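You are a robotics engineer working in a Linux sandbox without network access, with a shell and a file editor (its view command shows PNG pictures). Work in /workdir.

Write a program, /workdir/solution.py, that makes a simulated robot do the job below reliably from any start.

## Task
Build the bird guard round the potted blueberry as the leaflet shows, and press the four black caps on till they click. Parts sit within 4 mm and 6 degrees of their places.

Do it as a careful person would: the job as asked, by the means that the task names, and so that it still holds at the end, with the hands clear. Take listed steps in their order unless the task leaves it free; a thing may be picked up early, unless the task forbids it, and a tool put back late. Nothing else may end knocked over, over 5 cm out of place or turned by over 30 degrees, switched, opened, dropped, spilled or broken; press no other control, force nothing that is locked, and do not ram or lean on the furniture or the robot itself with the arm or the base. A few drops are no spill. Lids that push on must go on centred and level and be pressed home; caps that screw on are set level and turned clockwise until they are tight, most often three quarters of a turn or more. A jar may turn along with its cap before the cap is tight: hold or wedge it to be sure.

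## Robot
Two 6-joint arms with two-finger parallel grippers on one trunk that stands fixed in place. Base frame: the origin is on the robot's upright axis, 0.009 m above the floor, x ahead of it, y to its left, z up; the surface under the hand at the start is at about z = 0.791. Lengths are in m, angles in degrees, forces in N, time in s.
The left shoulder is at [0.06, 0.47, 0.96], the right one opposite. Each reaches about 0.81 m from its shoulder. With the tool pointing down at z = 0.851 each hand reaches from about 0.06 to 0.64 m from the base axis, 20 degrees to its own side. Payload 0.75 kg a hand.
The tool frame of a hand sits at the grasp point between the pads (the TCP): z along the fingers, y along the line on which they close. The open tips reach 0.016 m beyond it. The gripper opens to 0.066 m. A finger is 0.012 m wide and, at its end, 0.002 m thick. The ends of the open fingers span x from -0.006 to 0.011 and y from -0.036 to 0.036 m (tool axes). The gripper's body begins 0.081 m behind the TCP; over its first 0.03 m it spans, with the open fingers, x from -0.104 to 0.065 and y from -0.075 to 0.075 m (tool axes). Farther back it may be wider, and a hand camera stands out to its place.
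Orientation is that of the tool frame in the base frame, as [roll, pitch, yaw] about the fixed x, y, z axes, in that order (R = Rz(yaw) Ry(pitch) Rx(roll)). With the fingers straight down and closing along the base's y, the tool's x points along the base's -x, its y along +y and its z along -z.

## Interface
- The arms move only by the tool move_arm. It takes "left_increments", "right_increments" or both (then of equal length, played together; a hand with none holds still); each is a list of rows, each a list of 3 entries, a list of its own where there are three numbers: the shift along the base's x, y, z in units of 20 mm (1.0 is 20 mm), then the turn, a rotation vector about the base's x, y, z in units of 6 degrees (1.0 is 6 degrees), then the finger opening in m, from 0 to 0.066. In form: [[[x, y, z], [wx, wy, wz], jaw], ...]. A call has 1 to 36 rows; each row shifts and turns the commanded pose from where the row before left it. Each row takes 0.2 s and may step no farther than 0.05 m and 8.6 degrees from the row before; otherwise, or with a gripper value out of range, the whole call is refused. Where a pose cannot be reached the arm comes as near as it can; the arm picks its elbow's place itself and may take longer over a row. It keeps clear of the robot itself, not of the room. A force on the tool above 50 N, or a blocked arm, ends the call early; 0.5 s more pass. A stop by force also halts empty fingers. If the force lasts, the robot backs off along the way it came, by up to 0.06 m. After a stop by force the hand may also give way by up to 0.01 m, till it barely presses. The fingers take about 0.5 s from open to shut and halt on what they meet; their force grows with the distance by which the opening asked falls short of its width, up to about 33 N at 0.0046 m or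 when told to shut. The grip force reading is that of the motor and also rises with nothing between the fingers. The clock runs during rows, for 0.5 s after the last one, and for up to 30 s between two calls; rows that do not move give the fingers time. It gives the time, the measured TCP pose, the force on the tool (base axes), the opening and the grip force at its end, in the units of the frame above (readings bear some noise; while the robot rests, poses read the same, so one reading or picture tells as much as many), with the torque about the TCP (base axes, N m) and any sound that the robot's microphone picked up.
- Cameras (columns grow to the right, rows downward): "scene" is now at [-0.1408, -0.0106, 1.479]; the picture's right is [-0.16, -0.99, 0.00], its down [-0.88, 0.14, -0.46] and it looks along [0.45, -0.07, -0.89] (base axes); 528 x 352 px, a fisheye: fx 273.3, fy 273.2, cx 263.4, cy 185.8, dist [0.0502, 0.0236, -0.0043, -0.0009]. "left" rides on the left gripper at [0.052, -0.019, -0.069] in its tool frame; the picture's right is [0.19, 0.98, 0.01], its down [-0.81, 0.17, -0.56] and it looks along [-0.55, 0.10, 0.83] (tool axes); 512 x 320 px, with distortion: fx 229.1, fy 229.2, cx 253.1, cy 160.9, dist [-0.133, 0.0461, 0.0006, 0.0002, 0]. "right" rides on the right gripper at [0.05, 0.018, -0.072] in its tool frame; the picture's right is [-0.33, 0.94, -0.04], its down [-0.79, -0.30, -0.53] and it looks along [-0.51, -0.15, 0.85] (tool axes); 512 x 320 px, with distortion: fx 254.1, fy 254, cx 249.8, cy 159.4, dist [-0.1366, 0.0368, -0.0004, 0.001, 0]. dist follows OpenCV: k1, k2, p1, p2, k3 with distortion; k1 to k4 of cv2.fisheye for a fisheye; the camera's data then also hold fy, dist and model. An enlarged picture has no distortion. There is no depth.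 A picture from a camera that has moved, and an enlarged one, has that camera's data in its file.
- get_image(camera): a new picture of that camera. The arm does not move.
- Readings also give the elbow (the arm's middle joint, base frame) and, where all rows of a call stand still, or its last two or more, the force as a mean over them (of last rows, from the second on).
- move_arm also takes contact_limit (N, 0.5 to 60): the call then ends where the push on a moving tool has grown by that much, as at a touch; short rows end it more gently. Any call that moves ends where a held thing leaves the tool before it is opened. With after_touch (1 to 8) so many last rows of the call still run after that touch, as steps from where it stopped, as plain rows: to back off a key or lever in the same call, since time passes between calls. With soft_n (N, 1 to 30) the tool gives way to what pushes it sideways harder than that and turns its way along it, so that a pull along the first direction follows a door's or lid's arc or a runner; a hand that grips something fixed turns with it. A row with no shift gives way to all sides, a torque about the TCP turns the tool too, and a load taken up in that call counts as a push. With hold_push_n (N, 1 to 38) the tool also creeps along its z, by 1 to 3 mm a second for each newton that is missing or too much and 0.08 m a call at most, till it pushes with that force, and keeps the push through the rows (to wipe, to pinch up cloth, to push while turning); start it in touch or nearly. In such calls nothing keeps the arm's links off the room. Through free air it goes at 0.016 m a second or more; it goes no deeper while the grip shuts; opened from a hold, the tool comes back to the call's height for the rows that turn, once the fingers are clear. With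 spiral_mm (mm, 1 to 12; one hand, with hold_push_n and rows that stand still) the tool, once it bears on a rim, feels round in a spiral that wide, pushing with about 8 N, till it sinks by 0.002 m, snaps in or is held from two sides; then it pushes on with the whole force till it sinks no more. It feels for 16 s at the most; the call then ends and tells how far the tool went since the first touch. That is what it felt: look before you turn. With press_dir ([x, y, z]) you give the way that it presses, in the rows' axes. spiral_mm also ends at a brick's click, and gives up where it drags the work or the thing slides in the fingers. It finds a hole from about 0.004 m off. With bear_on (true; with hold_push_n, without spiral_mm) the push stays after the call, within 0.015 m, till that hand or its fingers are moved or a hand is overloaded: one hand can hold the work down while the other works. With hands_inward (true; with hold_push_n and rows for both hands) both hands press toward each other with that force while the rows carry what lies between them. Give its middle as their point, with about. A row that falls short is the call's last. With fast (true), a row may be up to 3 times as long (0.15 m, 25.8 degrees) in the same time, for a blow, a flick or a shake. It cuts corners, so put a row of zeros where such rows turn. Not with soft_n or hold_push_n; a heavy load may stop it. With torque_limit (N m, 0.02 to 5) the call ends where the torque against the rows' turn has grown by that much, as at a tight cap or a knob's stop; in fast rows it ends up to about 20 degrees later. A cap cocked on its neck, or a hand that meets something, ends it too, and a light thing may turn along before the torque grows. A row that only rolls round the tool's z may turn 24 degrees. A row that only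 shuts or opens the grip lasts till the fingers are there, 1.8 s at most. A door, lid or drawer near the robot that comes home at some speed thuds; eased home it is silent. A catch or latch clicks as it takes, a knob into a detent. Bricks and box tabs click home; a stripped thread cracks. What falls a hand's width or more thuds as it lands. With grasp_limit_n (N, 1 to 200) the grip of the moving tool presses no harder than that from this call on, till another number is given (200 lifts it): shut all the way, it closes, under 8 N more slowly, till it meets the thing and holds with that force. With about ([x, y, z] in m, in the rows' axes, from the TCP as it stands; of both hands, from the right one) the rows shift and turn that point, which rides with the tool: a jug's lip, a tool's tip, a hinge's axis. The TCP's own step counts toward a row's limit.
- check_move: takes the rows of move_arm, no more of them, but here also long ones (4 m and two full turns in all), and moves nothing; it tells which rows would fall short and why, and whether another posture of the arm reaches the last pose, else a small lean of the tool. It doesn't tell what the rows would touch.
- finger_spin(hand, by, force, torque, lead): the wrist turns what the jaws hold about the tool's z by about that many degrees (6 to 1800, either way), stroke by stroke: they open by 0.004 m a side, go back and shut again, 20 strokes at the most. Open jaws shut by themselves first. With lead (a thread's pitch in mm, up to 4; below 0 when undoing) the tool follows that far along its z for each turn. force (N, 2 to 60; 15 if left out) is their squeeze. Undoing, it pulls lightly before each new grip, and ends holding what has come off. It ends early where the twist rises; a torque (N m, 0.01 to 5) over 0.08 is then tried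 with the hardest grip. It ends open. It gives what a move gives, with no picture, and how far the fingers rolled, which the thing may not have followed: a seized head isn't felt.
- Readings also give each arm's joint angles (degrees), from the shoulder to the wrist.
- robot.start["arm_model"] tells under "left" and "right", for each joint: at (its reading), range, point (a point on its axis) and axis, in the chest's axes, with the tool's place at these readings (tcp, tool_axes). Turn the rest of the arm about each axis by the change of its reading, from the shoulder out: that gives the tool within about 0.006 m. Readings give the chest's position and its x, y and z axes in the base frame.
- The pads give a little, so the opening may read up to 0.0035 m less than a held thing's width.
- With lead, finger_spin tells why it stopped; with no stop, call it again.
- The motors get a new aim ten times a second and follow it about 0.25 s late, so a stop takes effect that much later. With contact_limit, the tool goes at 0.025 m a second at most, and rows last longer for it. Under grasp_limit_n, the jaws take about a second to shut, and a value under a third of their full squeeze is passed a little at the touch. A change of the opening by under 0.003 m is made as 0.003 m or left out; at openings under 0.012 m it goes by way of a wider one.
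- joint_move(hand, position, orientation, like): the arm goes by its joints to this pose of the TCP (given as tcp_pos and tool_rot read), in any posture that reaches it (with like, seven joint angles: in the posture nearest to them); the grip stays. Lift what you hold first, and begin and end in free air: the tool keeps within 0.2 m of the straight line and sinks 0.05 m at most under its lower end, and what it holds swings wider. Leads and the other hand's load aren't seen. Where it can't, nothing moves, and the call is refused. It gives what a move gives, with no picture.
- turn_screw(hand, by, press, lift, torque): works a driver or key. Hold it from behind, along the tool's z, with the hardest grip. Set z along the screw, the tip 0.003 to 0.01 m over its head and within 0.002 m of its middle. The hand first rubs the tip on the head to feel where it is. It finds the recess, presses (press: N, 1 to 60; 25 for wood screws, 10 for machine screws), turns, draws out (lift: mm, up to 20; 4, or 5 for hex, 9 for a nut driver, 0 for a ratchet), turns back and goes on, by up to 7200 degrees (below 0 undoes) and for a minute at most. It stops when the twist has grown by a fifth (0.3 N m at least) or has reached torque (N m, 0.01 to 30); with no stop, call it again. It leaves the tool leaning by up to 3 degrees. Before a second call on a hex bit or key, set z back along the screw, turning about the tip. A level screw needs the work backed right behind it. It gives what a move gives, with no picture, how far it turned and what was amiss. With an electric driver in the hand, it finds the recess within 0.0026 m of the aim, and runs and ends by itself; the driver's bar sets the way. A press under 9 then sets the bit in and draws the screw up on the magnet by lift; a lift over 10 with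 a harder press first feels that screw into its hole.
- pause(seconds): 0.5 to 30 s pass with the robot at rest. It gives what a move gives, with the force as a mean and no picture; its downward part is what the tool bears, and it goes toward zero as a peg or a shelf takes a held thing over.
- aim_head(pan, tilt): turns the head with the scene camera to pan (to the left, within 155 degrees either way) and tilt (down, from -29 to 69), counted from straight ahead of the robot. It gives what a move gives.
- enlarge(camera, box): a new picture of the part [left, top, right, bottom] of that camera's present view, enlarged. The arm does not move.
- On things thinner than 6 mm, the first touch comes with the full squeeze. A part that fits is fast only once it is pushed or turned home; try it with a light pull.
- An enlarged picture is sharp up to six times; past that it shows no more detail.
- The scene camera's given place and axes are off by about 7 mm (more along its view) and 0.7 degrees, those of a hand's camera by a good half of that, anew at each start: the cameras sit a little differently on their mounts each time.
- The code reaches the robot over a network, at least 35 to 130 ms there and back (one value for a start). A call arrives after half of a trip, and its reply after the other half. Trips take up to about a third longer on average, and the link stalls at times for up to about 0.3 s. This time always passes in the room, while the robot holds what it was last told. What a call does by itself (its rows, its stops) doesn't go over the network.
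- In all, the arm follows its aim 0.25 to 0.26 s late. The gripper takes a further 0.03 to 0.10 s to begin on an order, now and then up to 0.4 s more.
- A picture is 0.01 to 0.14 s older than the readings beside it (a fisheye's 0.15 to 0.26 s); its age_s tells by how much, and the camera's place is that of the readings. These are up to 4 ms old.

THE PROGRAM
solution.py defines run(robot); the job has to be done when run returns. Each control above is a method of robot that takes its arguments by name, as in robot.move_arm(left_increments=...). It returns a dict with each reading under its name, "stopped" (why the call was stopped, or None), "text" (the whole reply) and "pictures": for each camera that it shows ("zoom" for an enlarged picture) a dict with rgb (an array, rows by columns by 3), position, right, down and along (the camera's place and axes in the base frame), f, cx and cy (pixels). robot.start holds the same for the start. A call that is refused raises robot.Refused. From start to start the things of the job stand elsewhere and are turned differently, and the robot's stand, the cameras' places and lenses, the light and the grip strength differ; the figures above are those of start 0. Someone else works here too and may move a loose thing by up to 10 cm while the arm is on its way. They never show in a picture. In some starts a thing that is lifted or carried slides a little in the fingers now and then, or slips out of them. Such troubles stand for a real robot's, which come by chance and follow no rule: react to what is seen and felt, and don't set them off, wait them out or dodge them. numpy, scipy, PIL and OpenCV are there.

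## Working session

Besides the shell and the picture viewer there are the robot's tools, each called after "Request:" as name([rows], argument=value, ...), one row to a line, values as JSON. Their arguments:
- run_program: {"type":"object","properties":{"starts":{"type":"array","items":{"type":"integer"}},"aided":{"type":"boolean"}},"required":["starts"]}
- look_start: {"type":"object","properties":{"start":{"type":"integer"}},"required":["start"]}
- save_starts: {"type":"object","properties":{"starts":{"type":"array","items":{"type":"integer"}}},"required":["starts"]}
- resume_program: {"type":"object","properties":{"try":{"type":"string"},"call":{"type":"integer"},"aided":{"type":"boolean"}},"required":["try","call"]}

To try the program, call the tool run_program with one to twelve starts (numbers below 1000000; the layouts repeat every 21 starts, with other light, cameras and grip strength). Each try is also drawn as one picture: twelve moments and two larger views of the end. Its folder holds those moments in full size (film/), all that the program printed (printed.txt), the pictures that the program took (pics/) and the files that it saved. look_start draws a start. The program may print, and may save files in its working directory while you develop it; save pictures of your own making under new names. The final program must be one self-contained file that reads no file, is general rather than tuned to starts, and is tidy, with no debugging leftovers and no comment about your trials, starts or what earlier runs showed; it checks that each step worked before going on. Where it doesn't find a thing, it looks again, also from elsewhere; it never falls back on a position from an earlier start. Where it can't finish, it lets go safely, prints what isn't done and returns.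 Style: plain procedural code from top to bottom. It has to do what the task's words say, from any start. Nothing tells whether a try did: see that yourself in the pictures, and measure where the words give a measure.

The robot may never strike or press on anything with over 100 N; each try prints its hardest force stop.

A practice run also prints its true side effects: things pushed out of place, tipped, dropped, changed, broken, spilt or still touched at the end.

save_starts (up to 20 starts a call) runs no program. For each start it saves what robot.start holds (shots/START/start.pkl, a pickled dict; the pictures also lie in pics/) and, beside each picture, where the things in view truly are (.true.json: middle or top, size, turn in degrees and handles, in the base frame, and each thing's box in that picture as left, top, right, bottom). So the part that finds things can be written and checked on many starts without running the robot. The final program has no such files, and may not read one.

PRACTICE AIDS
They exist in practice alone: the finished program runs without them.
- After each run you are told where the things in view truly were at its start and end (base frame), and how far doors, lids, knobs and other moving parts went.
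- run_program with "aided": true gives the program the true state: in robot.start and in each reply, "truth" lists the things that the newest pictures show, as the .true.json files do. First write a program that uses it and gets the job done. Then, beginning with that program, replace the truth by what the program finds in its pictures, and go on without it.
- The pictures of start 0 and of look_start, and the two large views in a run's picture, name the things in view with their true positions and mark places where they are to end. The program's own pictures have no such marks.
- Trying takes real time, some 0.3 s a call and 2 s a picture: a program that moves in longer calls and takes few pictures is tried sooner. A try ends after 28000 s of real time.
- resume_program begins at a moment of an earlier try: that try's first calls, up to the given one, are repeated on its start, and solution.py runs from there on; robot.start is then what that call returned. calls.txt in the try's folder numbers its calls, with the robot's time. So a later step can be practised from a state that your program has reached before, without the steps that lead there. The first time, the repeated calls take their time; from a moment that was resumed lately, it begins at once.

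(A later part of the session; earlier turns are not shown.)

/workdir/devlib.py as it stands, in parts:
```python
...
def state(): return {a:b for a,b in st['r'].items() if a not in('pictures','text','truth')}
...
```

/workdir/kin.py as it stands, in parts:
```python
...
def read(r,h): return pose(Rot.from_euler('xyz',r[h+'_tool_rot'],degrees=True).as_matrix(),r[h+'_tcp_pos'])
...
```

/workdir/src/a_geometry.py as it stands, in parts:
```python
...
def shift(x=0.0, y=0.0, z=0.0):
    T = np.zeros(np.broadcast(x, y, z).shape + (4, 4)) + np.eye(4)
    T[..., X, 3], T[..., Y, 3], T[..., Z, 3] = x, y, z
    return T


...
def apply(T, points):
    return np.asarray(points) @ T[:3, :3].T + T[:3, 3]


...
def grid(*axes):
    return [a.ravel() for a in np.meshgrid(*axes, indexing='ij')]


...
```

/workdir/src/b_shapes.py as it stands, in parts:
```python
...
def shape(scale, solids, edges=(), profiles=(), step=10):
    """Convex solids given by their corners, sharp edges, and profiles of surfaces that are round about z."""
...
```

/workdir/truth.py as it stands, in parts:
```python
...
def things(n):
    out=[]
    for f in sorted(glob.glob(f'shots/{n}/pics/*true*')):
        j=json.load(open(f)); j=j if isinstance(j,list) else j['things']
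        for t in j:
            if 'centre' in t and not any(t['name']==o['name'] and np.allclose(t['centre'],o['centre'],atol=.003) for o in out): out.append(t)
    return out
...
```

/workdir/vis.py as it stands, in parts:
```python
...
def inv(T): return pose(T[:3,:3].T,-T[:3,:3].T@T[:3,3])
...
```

Request:
run_program(starts=[0,2,3,7,13,16,18,33], aided=true)

```text
start 0: the program ran to its end; ended at 14 s after 12 calls; force stops 0; side effects: none; picture: runs/014_start0/film.png
truly, at the start (base frame, m): grooved post middle [0.589, 0.303, 0.899], turned 94.0 degrees; mesh panel middle [0.604, 0.187, 0.874], turned -86.0 degrees; grooved post middle [0.519, 0.298, 0.899], turned 94.0 degrees; mesh panel middle [0.555, 0.183, 0.874], turned -86.0 degrees; grooved post middle [0.448, 0.293, 0.899], turned 94.0 degrees; mesh panel middle [0.506, 0.18, 0.874], turned -86.0 degrees; grooved post middle [0.377, 0.288, 0.899], turned 94.0 degrees; mesh panel middle [0.439, 0.162, 0.874], turned -73.0 degrees; little saucer middle [0.41, -0.162, 0.812], turned -86.0 degrees; potted blueberry middle [0.416, -0.27, 0.879], turned -86.0 degrees; mesh roof middle [0.568, -0.259, 0.82], turned -86.0 degrees; bird scarer middle [0.578, -0.135, 0.84], turned -86.0 degrees; post cap middle [0.392, 0.055, 0.815], turned -99.0 degrees; post cap middle [0.33, 0.321, 0.803], turned -54.0 degrees; post cap middle [0.401, 0.377, 0.803], turned -105.0 degrees; post cap middle [0.313, 0.161, 0.803], turned -124.0 degrees
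truly, at the end (base frame, m): grooved post middle [0.589, 0.303, 0.899], turned 94.0 degrees; mesh panel middle [0.604, 0.187, 0.874], turned -86.0 degrees; grooved post middle [0.519, 0.298, 0.899], turned 94.0 degrees; mesh panel middle [0.555, 0.183, 0.874], turned -86.0 degrees; grooved post middle [0.448, 0.293, 0.899], turned 94.0 degrees; mesh panel middle [0.506, 0.18, 0.874], turned -86.0 degrees; grooved post middle [0.377, 0.288, 0.899], turned 94.0 degrees; mesh panel middle [0.439, 0.162, 0.874], turned -73.0 degrees; little saucer middle [0.41, -0.162, 0.812], turned -86.0 degrees; potted blueberry middle [0.416, -0.27, 0.879], turned -86.0 degrees; mesh roof middle [0.568, -0.259, 0.82], turned -86.0 degrees; bird scarer middle [0.578, -0.135, 0.84], turned -86.0 degrees; post cap middle [0.392, 0.055, 0.815], turned -99.0 degrees; post cap middle [0.33, 0.321, 0.803], turned -54.0 degrees; post cap middle [0.401, 0.377, 0.803], turned -105.0 degrees; post cap middle [0.313, 0.161, 0.803], turned -124.0 degrees

start 2: the program ran to its end; ended at 13 s after 12 calls; force stops 0; side effects: none; picture: runs/014_start2/film.png
truly, at the start (base frame, m): grooved post middle [0.523, 0.187, 0.908], turned 91.0 degrees; mesh panel middle [0.532, 0.069, 0.883], turned -89.0 degrees; grooved post middle [0.451, 0.186, 0.908], turned -90.0 degrees; mesh panel middle [0.482, 0.068, 0.883], turned -89.0 degrees; grooved post middle [0.379, 0.185, 0.908], turned 91.0 degrees; mesh panel middle [0.432, 0.067, 0.883], turned -89.0 degrees; grooved post middle [0.308, 0.184, 0.908], turned -2.0 degrees; mesh panel middle [0.383, 0.067, 0.883], turned -89.0 degrees; little saucer middle [0.314, -0.273, 0.82], turned -89.0 degrees; potted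 blueberry middle [0.314, -0.383, 0.887], turned -89.0 degrees; mesh roof middle [0.469, -0.381, 0.827], turned -89.0 degrees; bird scarer middle [0.486, -0.256, 0.848], turned -89.0 degrees; post cap middle [0.265, 0.258, 0.811], turned -99.0 degrees; post cap middle [0.321, 0.223, 0.811], turned -47.0 degrees; post cap middle [0.331, 0.056, 0.823], turned 40.0 degrees; post cap middle [0.239, 0.088, 0.811], turned -121.0 degrees
truly, at the end (base frame, m): grooved post middle [0.523, 0.187, 0.908], turned 91.0 degrees; mesh panel middle [0.532, 0.069, 0.883], turned -89.0 degrees; grooved post middle [0.451, 0.186, 0.908], turned -90.0 degrees; mesh panel middle [0.482, 0.068, 0.883], turned -89.0 degrees; grooved post middle [0.379, 0.185, 0.908], turned 91.0 degrees; mesh panel middle [0.432, 0.067, 0.883], turned -89.0 degrees; grooved post middle [0.308, 0.184, 0.908], turned -2.0 degrees; mesh panel middle [0.383, 0.067, 0.883], turned -89.0 degrees; little saucer middle [0.314, -0.273, 0.82], turned -89.0 degrees; potted blueberry middle [0.314, -0.383, 0.887], turned -89.0 degrees; mesh roof middle [0.469, -0.381, 0.827], turned -89.0 degrees; bird scarer middle [0.486, -0.256, 0.848], turned -89.0 degrees; post cap middle [0.265, 0.258, 0.811], turned -99.0 degrees; post cap middle [0.321, 0.223, 0.811], turned -47.0 degrees; post cap middle [0.331, 0.056, 0.823], turned 40.0 degrees; post cap middle [0.239, 0.088, 0.811], turned -121.0 degrees

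start 3: the program ran to its end; ended at 14 s after 12 calls; force stops 0; side effects: none; picture: runs/014_start3/film.png
truly, at the start (base frame, m): grooved post middle [0.61, 0.296, 0.901], turned 95.0 degrees; mesh panel middle [0.628, 0.185, 0.876], turned -85.0 degrees; grooved post middle [0.537, 0.29, 0.901], turned 95.0 degrees; mesh panel middle [0.578, 0.172, 0.876], turned -85.0 degrees; grooved post middle [0.465, 0.283, 0.901], turned 95.0 degrees; mesh panel middle [0.528, 0.168, 0.876], turned -85.0 degrees; grooved post middle [0.392, 0.276, 0.901], turned 95.0 degrees; mesh panel middle [0.477, 0.163, 0.876], turned -85.0 degrees; little saucer middle [0.435, -0.185, 0.812], turned -85.0 degrees; potted blueberry middle [0.443, -0.295, 0.881], turned -85.0 degrees; mesh roof middle [0.599, -0.282, 0.82], turned -85.0 degrees; bird scarer middle [0.607, -0.154, 0.841], turned -85.0 degrees; post cap middle [0.398, 0.214, 0.816], turned 158.0 degrees; post cap middle [0.411, 0.334, 0.803], turned 152.0 degrees; post cap middle [0.34, 0.107, 0.808], turned -148.0 degrees; sown clay pot middle [0.333, 0.706, 0.836], turned 31.0 degrees
truly, at the end (base frame, m): grooved post middle [0.61, 0.296, 0.901], turned 95.0 degrees; mesh panel middle [0.628, 0.185, 0.876], turned -85.0 degrees; grooved post middle [0.537, 0.29, 0.901], turned 95.0 degrees; mesh panel middle [0.578, 0.172, 0.876], turned -85.0 degrees; grooved post middle [0.465, 0.283, 0.901], turned 95.0 degrees; mesh panel middle [0.528, 0.168, 0.876], turned -85.0 degrees; grooved post middle [0.392, 0.276, 0.901], turned 95.0 degrees; mesh panel middle [0.477, 0.163, 0.876], turned -85.0 degrees; little saucer middle [0.435, -0.185, 0.812], turned -85.0 degrees; potted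 blueberry middle [0.443, -0.295, 0.881], turned -85.0 degrees; mesh roof middle [0.599, -0.282, 0.82], turned -85.0 degrees; bird scarer middle [0.607, -0.154, 0.841], turned -85.0 degrees; post cap middle [0.398, 0.214, 0.816], turned 158.0 degrees; post cap middle [0.411, 0.334, 0.803], turned 152.0 degrees; post cap middle [0.34, 0.107, 0.808], turned -148.0 degrees; bottle cap middle [0.544, -0.539, 1.112], turned -131.0 degrees

start 7: the program ran to its end; ended at 13 s after 12 calls; force stops 0; side effects: none; picture: runs/014_start7/film.png
truly, at the start (base frame, m): grooved post middle [0.568, 0.324, 0.907], turned 88.0 degrees; mesh panel middle [0.568, 0.204, 0.882], turned -92.0 degrees; grooved post middle [0.496, 0.327, 0.907], turned -92.0 degrees; mesh panel middle [0.518, 0.206, 0.882], turned -92.0 degrees; grooved post middle [0.423, 0.33, 0.907], turned 91.0 degrees; mesh panel middle [0.468, 0.208, 0.882], turned -92.0 degrees; grooved post middle [0.351, 0.333, 0.907], turned 88.0 degrees; mesh panel middle [0.417, 0.21, 0.882], turned -92.0 degrees; little saucer middle [0.332, -0.128, 0.818], turned -92.0 degrees; potted blueberry middle [0.288, -0.318, 0.886], turned 113.0 degrees; mesh roof middle [0.482, -0.246, 0.825], turned -92.0 degrees; bird scarer middle [0.506, -0.121, 0.847], turned -92.0 degrees; post cap middle [0.629, 0.269, 0.809], turned -69.0 degrees; post cap middle [0.268, 0.322, 0.809], turned 108.0 degrees; post cap middle [0.258, 0.156, 0.809], turned -135.0 degrees; post cap middle [0.694, 0.191, 0.809], turned -91.0 degrees
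truly, at the end (base frame, m): grooved post middle [0.568, 0.324, 0.907], turned 88.0 degrees; mesh panel middle [0.568, 0.204, 0.882], turned -92.0 degrees; grooved post middle [0.496, 0.327, 0.907], turned -92.0 degrees; mesh panel middle [0.518, 0.206, 0.882], turned -92.0 degrees; grooved post middle [0.423, 0.33, 0.907], turned 91.0 degrees; mesh panel middle [0.468, 0.208, 0.882], turned -92.0 degrees; grooved post middle [0.351, 0.333, 0.907], turned 88.0 degrees; mesh panel middle [0.417, 0.21, 0.882], turned -92.0 degrees; little saucer middle [0.332, -0.128, 0.818], turned -92.0 degrees; potted blueberry middle [0.288, -0.318, 0.886], turned 113.0 degrees; mesh roof middle [0.482, -0.246, 0.825], turned -92.0 degrees; bird scarer middle [0.506, -0.121, 0.847], turned -92.0 degrees; post cap middle [0.629, 0.269, 0.809], turned -69.0 degrees; post cap middle [0.268, 0.322, 0.809], turned 108.0 degrees; post cap middle [0.258, 0.156, 0.809], turned -135.0 degrees; post cap middle [0.694, 0.191, 0.809], turned -91.0 degrees

start 13: the program ran to its end; ended at 12 s after 12 calls; force stops 0; side effects: none; picture: runs/014_start13/film.png
truly, at the start (base frame, m): grooved post middle [0.606, 0.208, 0.902], turned 84.0 degrees; mesh panel middle [0.601, 0.093, 0.878], turned -96.0 degrees; grooved post middle [0.537, 0.215, 0.902], turned 84.0 degrees; mesh panel middle [0.554, 0.098, 0.878], turned -96.0 degrees; grooved post middle [0.467, 0.222, 0.902], turned 84.0 degrees; mesh panel middle [0.505, 0.102, 0.878], turned -96.0 degrees; grooved post middle [0.398, 0.229, 0.902], turned 84.0 degrees; mesh panel middle [0.458, 0.107, 0.878], turned -96.0 degrees; little saucer middle [0.354, -0.211, 0.817], turned -96.0 degrees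; potted blueberry middle [0.334, -0.394, 0.882], turned -59.0 degrees; mesh roof middle [0.491, -0.332, 0.824], turned -96.0 degrees; bird scarer middle [0.522, -0.214, 0.844], turned -96.0 degrees; post cap middle [0.408, 0.057, 0.82], turned 159.0 degrees; post cap middle [0.44, 0.281, 0.808], turned 100.0 degrees; post cap middle [0.321, 0.182, 0.808], turned -112.0 degrees; guard base middle [0.501, -0.091, 0.824], turned -96.0 degrees
truly, at the end (base frame, m): grooved post middle [0.606, 0.208, 0.902], turned 84.0 degrees; mesh panel middle [0.601, 0.093, 0.878], turned -96.0 degrees; grooved post middle [0.537, 0.215, 0.902], turned 84.0 degrees; mesh panel middle [0.554, 0.098, 0.878], turned -96.0 degrees; grooved post middle [0.467, 0.222, 0.902], turned 84.0 degrees; mesh panel middle [0.505, 0.102, 0.878], turned -96.0 degrees; grooved post middle [0.398, 0.229, 0.902], turned 84.0 degrees; mesh panel middle [0.458, 0.107, 0.878], turned -96.0 degrees; little saucer middle [0.354, -0.211, 0.817], turned -96.0 degrees; potted blueberry middle [0.334, -0.394, 0.882], turned -59.0 degrees; mesh roof middle [0.491, -0.332, 0.824], turned -96.0 degrees; bird scarer middle [0.522, -0.214, 0.844], turned -96.0 degrees; post cap middle [0.408, 0.057, 0.82], turned 159.0 degrees; post cap middle [0.44, 0.281, 0.808], turned 100.0 degrees; post cap middle [0.321, 0.182, 0.808], turned -112.0 degrees; bottle cap middle [0.452, -0.592, 1.117], turned 58.0 degrees

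start 16: the program ran to its end; ended at 13 s after 12 calls; force stops 0; side effects: none; picture: runs/014_start16/film.png
truly, at the start (base frame, m): grooved post middle [0.633, 0.267, 0.903], turned 84.0 degrees; mesh panel middle [0.625, 0.153, 0.879], turned -96.0 degrees; grooved post middle [0.564, 0.275, 0.903], turned 175.0 degrees; mesh panel middle [0.579, 0.158, 0.879], turned -96.0 degrees; grooved post middle [0.495, 0.282, 0.903], turned -99.0 degrees; mesh panel middle [0.531, 0.163, 0.879], turned -96.0 degrees; grooved post middle [0.426, 0.29, 0.903], turned 84.0 degrees; mesh panel middle [0.484, 0.168, 0.879], turned -96.0 degrees; little saucer middle [0.378, -0.149, 0.819], turned -96.0 degrees; potted blueberry middle [0.348, -0.329, 0.884], turned 16.0 degrees; mesh roof middle [0.513, -0.271, 0.826], turned -96.0 degrees; bird scarer middle [0.545, -0.153, 0.846], turned -96.0 degrees; post cap middle [0.412, 0.345, 0.81], turned 168.0 degrees; post cap middle [0.333, 0.241, 0.81], turned 134.0 degrees; post cap middle [0.318, 0.052, 0.81], turned 169.0 degrees; bottle cap middle [0.448, 0.6, 1.119], turned 84.0 degrees
truly, at the end (base frame, m): grooved post middle [0.633, 0.267, 0.903], turned 84.0 degrees; mesh panel middle [0.625, 0.153, 0.879], turned -96.0 degrees; grooved post middle [0.564, 0.275, 0.903], turned 175.0 degrees; mesh panel middle [0.579, 0.158, 0.879], turned -96.0 degrees; grooved post middle [0.495, 0.282, 0.903], turned -99.0 degrees; mesh panel middle [0.531, 0.163, 0.879], turned -96.0 degrees; grooved post middle [0.426, 0.29, 0.903], turned 84.0 degrees; mesh panel middle [0.484, 0.168, 0.879], turned -96.0 degrees; little saucer middle [0.378, -0.149, 0.819], turned -96.0 degrees; potted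 blueberry middle [0.348, -0.329, 0.884], turned 16.0 degrees; mesh roof middle [0.513, -0.271, 0.826], turned -96.0 degrees; bird scarer middle [0.545, -0.153, 0.846], turned -96.0 degrees; post cap middle [0.412, 0.345, 0.81], turned 168.0 degrees; post cap middle [0.333, 0.241, 0.81], turned 134.0 degrees; post cap middle [0.318, 0.052, 0.81], turned 169.0 degrees; bottle cap middle [0.448, 0.6, 1.119], turned 84.0 degrees

start 18: the program ran to its end; ended at 12 s after 12 calls; force stops 0; side effects: none; picture: runs/014_start18/film.png
truly, at the start (base frame, m): grooved post middle [0.553, 0.229, 0.913], turned 91.0 degrees; mesh panel middle [0.559, 0.112, 0.889], turned -89.0 degrees; grooved post middle [0.482, 0.228, 0.913], turned 91.0 degrees; mesh panel middle [0.513, 0.111, 0.889], turned -89.0 degrees; grooved post middle [0.411, 0.226, 0.913], turned 91.0 degrees; mesh panel middle [0.464, 0.11, 0.889], turned -89.0 degrees; grooved post middle [0.34, 0.224, 0.913], turned 91.0 degrees; mesh panel middle [0.415, 0.109, 0.889], turned -89.0 degrees; little saucer middle [0.302, 0.029, 0.827], turned 50.0 degrees; potted blueberry middle [0.353, -0.335, 0.893], turned -89.0 degrees; mesh roof middle [0.506, -0.331, 0.834], turned -89.0 degrees; bird scarer middle [0.522, -0.208, 0.855], turned -89.0 degrees; post cap middle [0.397, 0.308, 0.818], turned 115.0 degrees; post cap middle [0.297, 0.232, 0.83], turned -98.0 degrees; post cap middle [0.27, -0.056, 0.818], turned -158.0 degrees; post cap middle [0.613, 0.079, 0.818], turned 72.0 degrees
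truly, at the end (base frame, m): grooved post middle [0.553, 0.229, 0.913], turned 91.0 degrees; mesh panel middle [0.559, 0.112, 0.889], turned -89.0 degrees; grooved post middle [0.482, 0.228, 0.913], turned 91.0 degrees; mesh panel middle [0.513, 0.111, 0.889], turned -89.0 degrees; grooved post middle [0.411, 0.226, 0.913], turned 91.0 degrees; mesh panel middle [0.464, 0.11, 0.889], turned -89.0 degrees; grooved post middle [0.34, 0.224, 0.913], turned 91.0 degrees; mesh panel middle [0.415, 0.109, 0.889], turned -89.0 degrees; little saucer middle [0.302, 0.029, 0.827], turned 50.0 degrees; potted blueberry middle [0.353, -0.335, 0.893], turned -89.0 degrees; mesh roof middle [0.506, -0.331, 0.834], turned -89.0 degrees; bird scarer middle [0.522, -0.208, 0.855], turned -89.0 degrees; post cap middle [0.397, 0.308, 0.818], turned 115.0 degrees; post cap middle [0.297, 0.232, 0.83], turned -98.0 degrees; post cap middle [0.27, -0.056, 0.818], turned -158.0 degrees; post cap middle [0.613, 0.079, 0.818], turned 72.0 degrees

start 33: the program ran to its end; ended at 13 s after 12 calls; force stops 0; side effects: none; picture: runs/014_start33/film.png
truly, at the start (base frame, m): grooved post middle [0.59, 0.227, 0.918], turned 85.0 degrees; mesh panel middle [0.588, 0.104, 0.892], turned -95.0 degrees; grooved post middle [0.516, 0.233, 0.918], turned 85.0 degrees; mesh panel middle [0.536, 0.108, 0.892], turned -95.0 degrees; grooved post middle [0.442, 0.24, 0.918], turned 85.0 degrees; mesh panel middle [0.484, 0.112, 0.892], turned -95.0 degrees; grooved post middle [0.368, 0.246, 0.918], turned 82.0 degrees; mesh panel middle [0.433, 0.117, 0.892], turned -95.0 degrees; little saucer middle [0.328, -0.226, 0.827], turned -95.0 degrees; potted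 blueberry middle [0.317, -0.339, 0.897], turned -95.0 degrees; mesh roof middle [0.476, -0.354, 0.835], turned -95.0 degrees; bird scarer middle [0.507, -0.227, 0.856], turned -95.0 degrees; post cap middle [0.329, 0.227, 0.83], turned 101.0 degrees; post cap middle [0.348, 0.034, 0.83], turned 158.0 degrees; post cap middle [0.274, 0.028, 0.822], turned -152.0 degrees; post cap middle [0.319, 0.154, 0.83], turned 29.0 degrees
truly, at the end (base frame, m): grooved post middle [0.59, 0.227, 0.918], turned 85.0 degrees; mesh panel middle [0.588, 0.104, 0.892], turned -95.0 degrees; grooved post middle [0.516, 0.233, 0.918], turned 85.0 degrees; mesh panel middle [0.536, 0.108, 0.892], turned -95.0 degrees; grooved post middle [0.442, 0.24, 0.918], turned 85.0 degrees; mesh panel middle [0.484, 0.112, 0.892], turned -95.0 degrees; grooved post middle [0.368, 0.246, 0.918], turned 82.0 degrees; mesh panel middle [0.433, 0.117, 0.892], turned -95.0 degrees; little saucer middle [0.328, -0.226, 0.827], turned -95.0 degrees; potted blueberry middle [0.317, -0.339, 0.897], turned -95.0 degrees; mesh roof middle [0.476, -0.354, 0.835], turned -95.0 degrees; bird scarer middle [0.507, -0.227, 0.856], turned -95.0 degrees; post cap middle [0.329, 0.227, 0.83], turned 101.0 degrees; post cap middle [0.348, 0.034, 0.83], turned 158.0 degrees; post cap middle [0.274, 0.028, 0.822], turned -152.0 degrees; post cap middle [0.319, 0.154, 0.83], turned 29.0 degrees
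```

```bash
cd /workdir && cat > src/c_vision.py <<'E'
# ---------------------------------------------------------------- pictures

def given_pose(picture):
    T = shift(*picture['position'])
    U, _, V = np.linalg.svd(np.transpose([picture['right'], picture['down'], picture['along']]))
    T[:3, :3] = U @ V
    return T


def camera_pose(camera):
    if camera == 'scene':
        return state['head error'] @ given_pose(state['lens']['scene'])
    return tool_pose(camera) @ arms[camera]['mount']


def lens_pixels(camera, eye, points):
    """Where points fall in the camera's plain picture; those outside it are left out."""
    lens = state['lens'][camera]
    P = apply(inv(eye), points)
    P = P[(P[:, Z] > 0.02) & (np.hypot(P[:, X], P[:, Y]) < 1.7 * P[:, Z])]
    r = np.hypot(P[:, X], P[:, Y]) / P[:, Z] + 1e-9
    a = np.arctan(r) if lens.get('model') == 'fisheye' else r
    stretch = a * (1 + lens['dist'][0] * a ** 2 + lens['dist'][1] * a ** 4) / r
    pixels = lens['f'] * P[:, :2] * (stretch / P[:, Z])[:, None] + [lens['cx'], lens['cy']]
    return pixels[((pixels > 0) & (pixels < lens['rgb'].shape[1::-1])).all(1)]


def as_view(camera, picture):
    eye = state['head error'] @ given_pose(picture) if camera == 'scene' else camera_pose(camera)
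    return {'camera': camera, 'eye': eye, 'f': picture['f'], 'centre': np.array([picture['cx'], picture['cy']]),
            'image': cv2.GaussianBlur(picture['rgb'].astype(np.float32), (0, 0), 0.7) + 20}


def snap(camera, points, margin=0.015):
    """An enlarged view of these points, or None if they lie outside the camera's picture."""
    lens, eye = state['lens'][camera], camera_pose(camera)
    pixels = lens_pixels(camera, eye, points)
    if len(pixels) < 0.15 * len(points):
        return None
    size = np.array(lens['rgb'].shape[1::-1])
    margin *= lens['f'] / np.linalg.norm(np.mean(points, 0) - eye[:3, 3])
    half = np.minimum(np.maximum(np.ptp(pixels, axis=0) / 2 + margin, 40), size / 2)
    middle = np.clip((pixels.min(0) + pixels.max(0)) / 2, half, size - half)
    reply = state['robot'].enlarge(camera=camera, box=[int(v) for v in (*(middle - half), *(middle + half))])
    return as_view(camera, reply['pictures']['zoom'])


def overview():
    """One sharp view of the whole work space, pieced together from enlarged pictures."""
    lens, eye = state['lens']['scene'], camera_pose('scene')
    whole = {'camera': 'scene', 'eye': eye, 'f': 1200, 'centre': np.array([770, 470]),
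             'image': np.full((940, 1540, 3), 200, np.float32)}
    for du, dv in zip(*grid((-102, 102, 0), (-54, 48))):
        u, v = int(lens['cx'] + du), int(lens['cy'] + dv)
        reply = state['robot'].enlarge(camera='scene', box=[u - 58, v - 58, u + 58, v + 58])
        tile = as_view('scene', reply['pictures']['zoom'])
        warp = projection(whole)[:, :3] @ inv(projection(tile)[:, :3])
        cv2.warpPerspective(tile['image'], warp, whole['image'].shape[1::-1], whole['image'],
                            cv2.INTER_CUBIC, cv2.BORDER_TRANSPARENT)
    whole['image'] = np.maximum(whole['image'], 15)
    return whole


def projection(view):
    return np.array([[view['f'], 0, view['centre'][X]], [0, view['f'], view['centre'][Y]], [0, 0, 1]]) \
        @ inv(view['eye'])[:3]


def project(view, points):
    P = apply(projection(view), points)
    return P[..., :2] / np.maximum(P[..., 2:], 1e-3)
E
cat > off.py <<'E'
"offline harness"
import glob,pickle,time,sys
for f in sorted(glob.glob('/workdir/src/[a-z]_*.py')): exec(compile(open(f).read(),f,'exec'))
np.set_printoptions(precision=2,suppress=True,linewidth=170)
class Replay:
    def __init__(s,L): s.L=L;s.i=0
    def enlarge(s,camera,box):
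        u=(box[0]+box[2])/2;v=(box[1]+box[3])/2
        return {'pictures':{'zoom':s.L[1+int(round((u-160)/102))+3*(v>180)]['pic']}}
def load(n):
    L=[l for l in pickle.load(open(f'runs/014_start{n}/log.pkl','rb')) if l['tag']!='move']
    state.update({'robot':Replay(L),'lens':{'scene':L[0]['pic']},'head error':np.eye(4)}); things.clear()
    T=[]
    for l in L:
        for t in l['truth']:
            if not any(t['name']==o['name'] and t['centre']==o['centre'] for o in T): T.append(t)
    return T
def tile(ims,cols):
    W=max(i.shape[1] for i in ims);rows=[]
    for r in range(0,len(ims),cols):
        row=np.zeros((max(i.shape[0] for i in ims[r:r+cols]),W*cols,3),np.uint8)
        for k,i in enumerate(ims[r:r+cols]): row[:i.shape[0],k*W:k*W+i.shape[1]]=i
        rows.append(row)
    return np.vstack(rows)
def bgr(v): return np.clip(v['image'][...,::-1]-20,0,255).astype(np.uint8)
NS=[0,2,3,7,13,16,18,33]
E
python3 - <<'E'
exec(open('off.py').read())
ims=[]
for n in NS:
    T=load(n);v=overview();ims.append(cv2.resize(bgr(v),None,fx=.5,fy=.5,interpolation=cv2.INTER_AREA))
    img=v['image']-20;w=np.percentile(img[300:800].reshape(-1,3),80,axis=0);s='%2d %s'%(n,w.round())
    for nm,dz in(('mesh roof',0),('little saucer',-.004),('potted blueberry',-.06),('grooved post',0),('post cap',0),('bird scarer',0)):
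        t=[t for t in T if t['name']==nm][-1];u=project(v,np.array(t['centre'])+[0,0,dz]).astype(int);c=np.median(img[u[1]-6:u[1]+7,u[0]-6:u[0]+7].reshape(-1,3),0);s+=' %s %s'%(nm.split()[1][:4],c/w)
    print(s)
cv2.imwrite('v/a.png',tile(ims,2))
E
```

```text
 0 [223. 212. 230.] roof [0.1  0.15 0.11] sauc [0.6  0.36 0.33] blue [0.12 0.13 0.12] post [0.23 0.24 0.24] cap [0.32 0.34 0.35] scar [0.27 0.11 0.08]
 2 [185. 172. 164.] roof [0.22 0.32 0.22] sauc [0.59 0.4  0.29] blue [0.19 0.19 0.18] post [0.35 0.35 0.35] cap [0.28 0.29 0.29] scar [0.38 0.27 0.22]
 3 [251. 251. 246.] roof [0.09 0.15 0.1 ] sauc [0.7  0.38 0.34] blue [0.15 0.14 0.13] post [0.37 0.35 0.34] cap [0.27 0.26 0.25] scar [0.25 0.12 0.07]
 7 [216. 212. 195.] roof [0.28 0.37 0.33] sauc [0.48 0.33 0.29] blue [0.13 0.14 0.14] post [0.19 0.2  0.21] cap [0.53 0.53 0.54] scar [0.58 0.54 0.52]
13 [191. 188. 176.] roof [0.27 0.35 0.3 ] sauc [0.57 0.36 0.31] blue [0.15 0.15 0.16] post [0.35 0.34 0.3 ] cap [0.19 0.3  0.25] scar [0.52 0.48 0.43]
16 [218. 200. 190.] roof [0.19 0.28 0.21] sauc [0.65 0.43 0.28] blue [0.17 0.17 0.15] post [0.5  0.5  0.48] cap [0.54 0.55 0.57] scar [0.33 0.08 0.03]
18 [238. 227. 214.] roof [0.16 0.25 0.19] sauc [0.46 0.29 0.26] blue [0.16 0.16 0.16] post [0.28 0.28 0.29] cap [0.23 0.37 0.25] scar [0.32 0.12 0.09]
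33 [214. 201. 182.] roof [0.36 0.47 0.43] sauc [0.52 0.37 0.26] blue [0.17 0.17 0.16] post [0.49 0.48 0.47] cap [0.26 0.26 0.26] scar [0.67 0.62 0.58]
```

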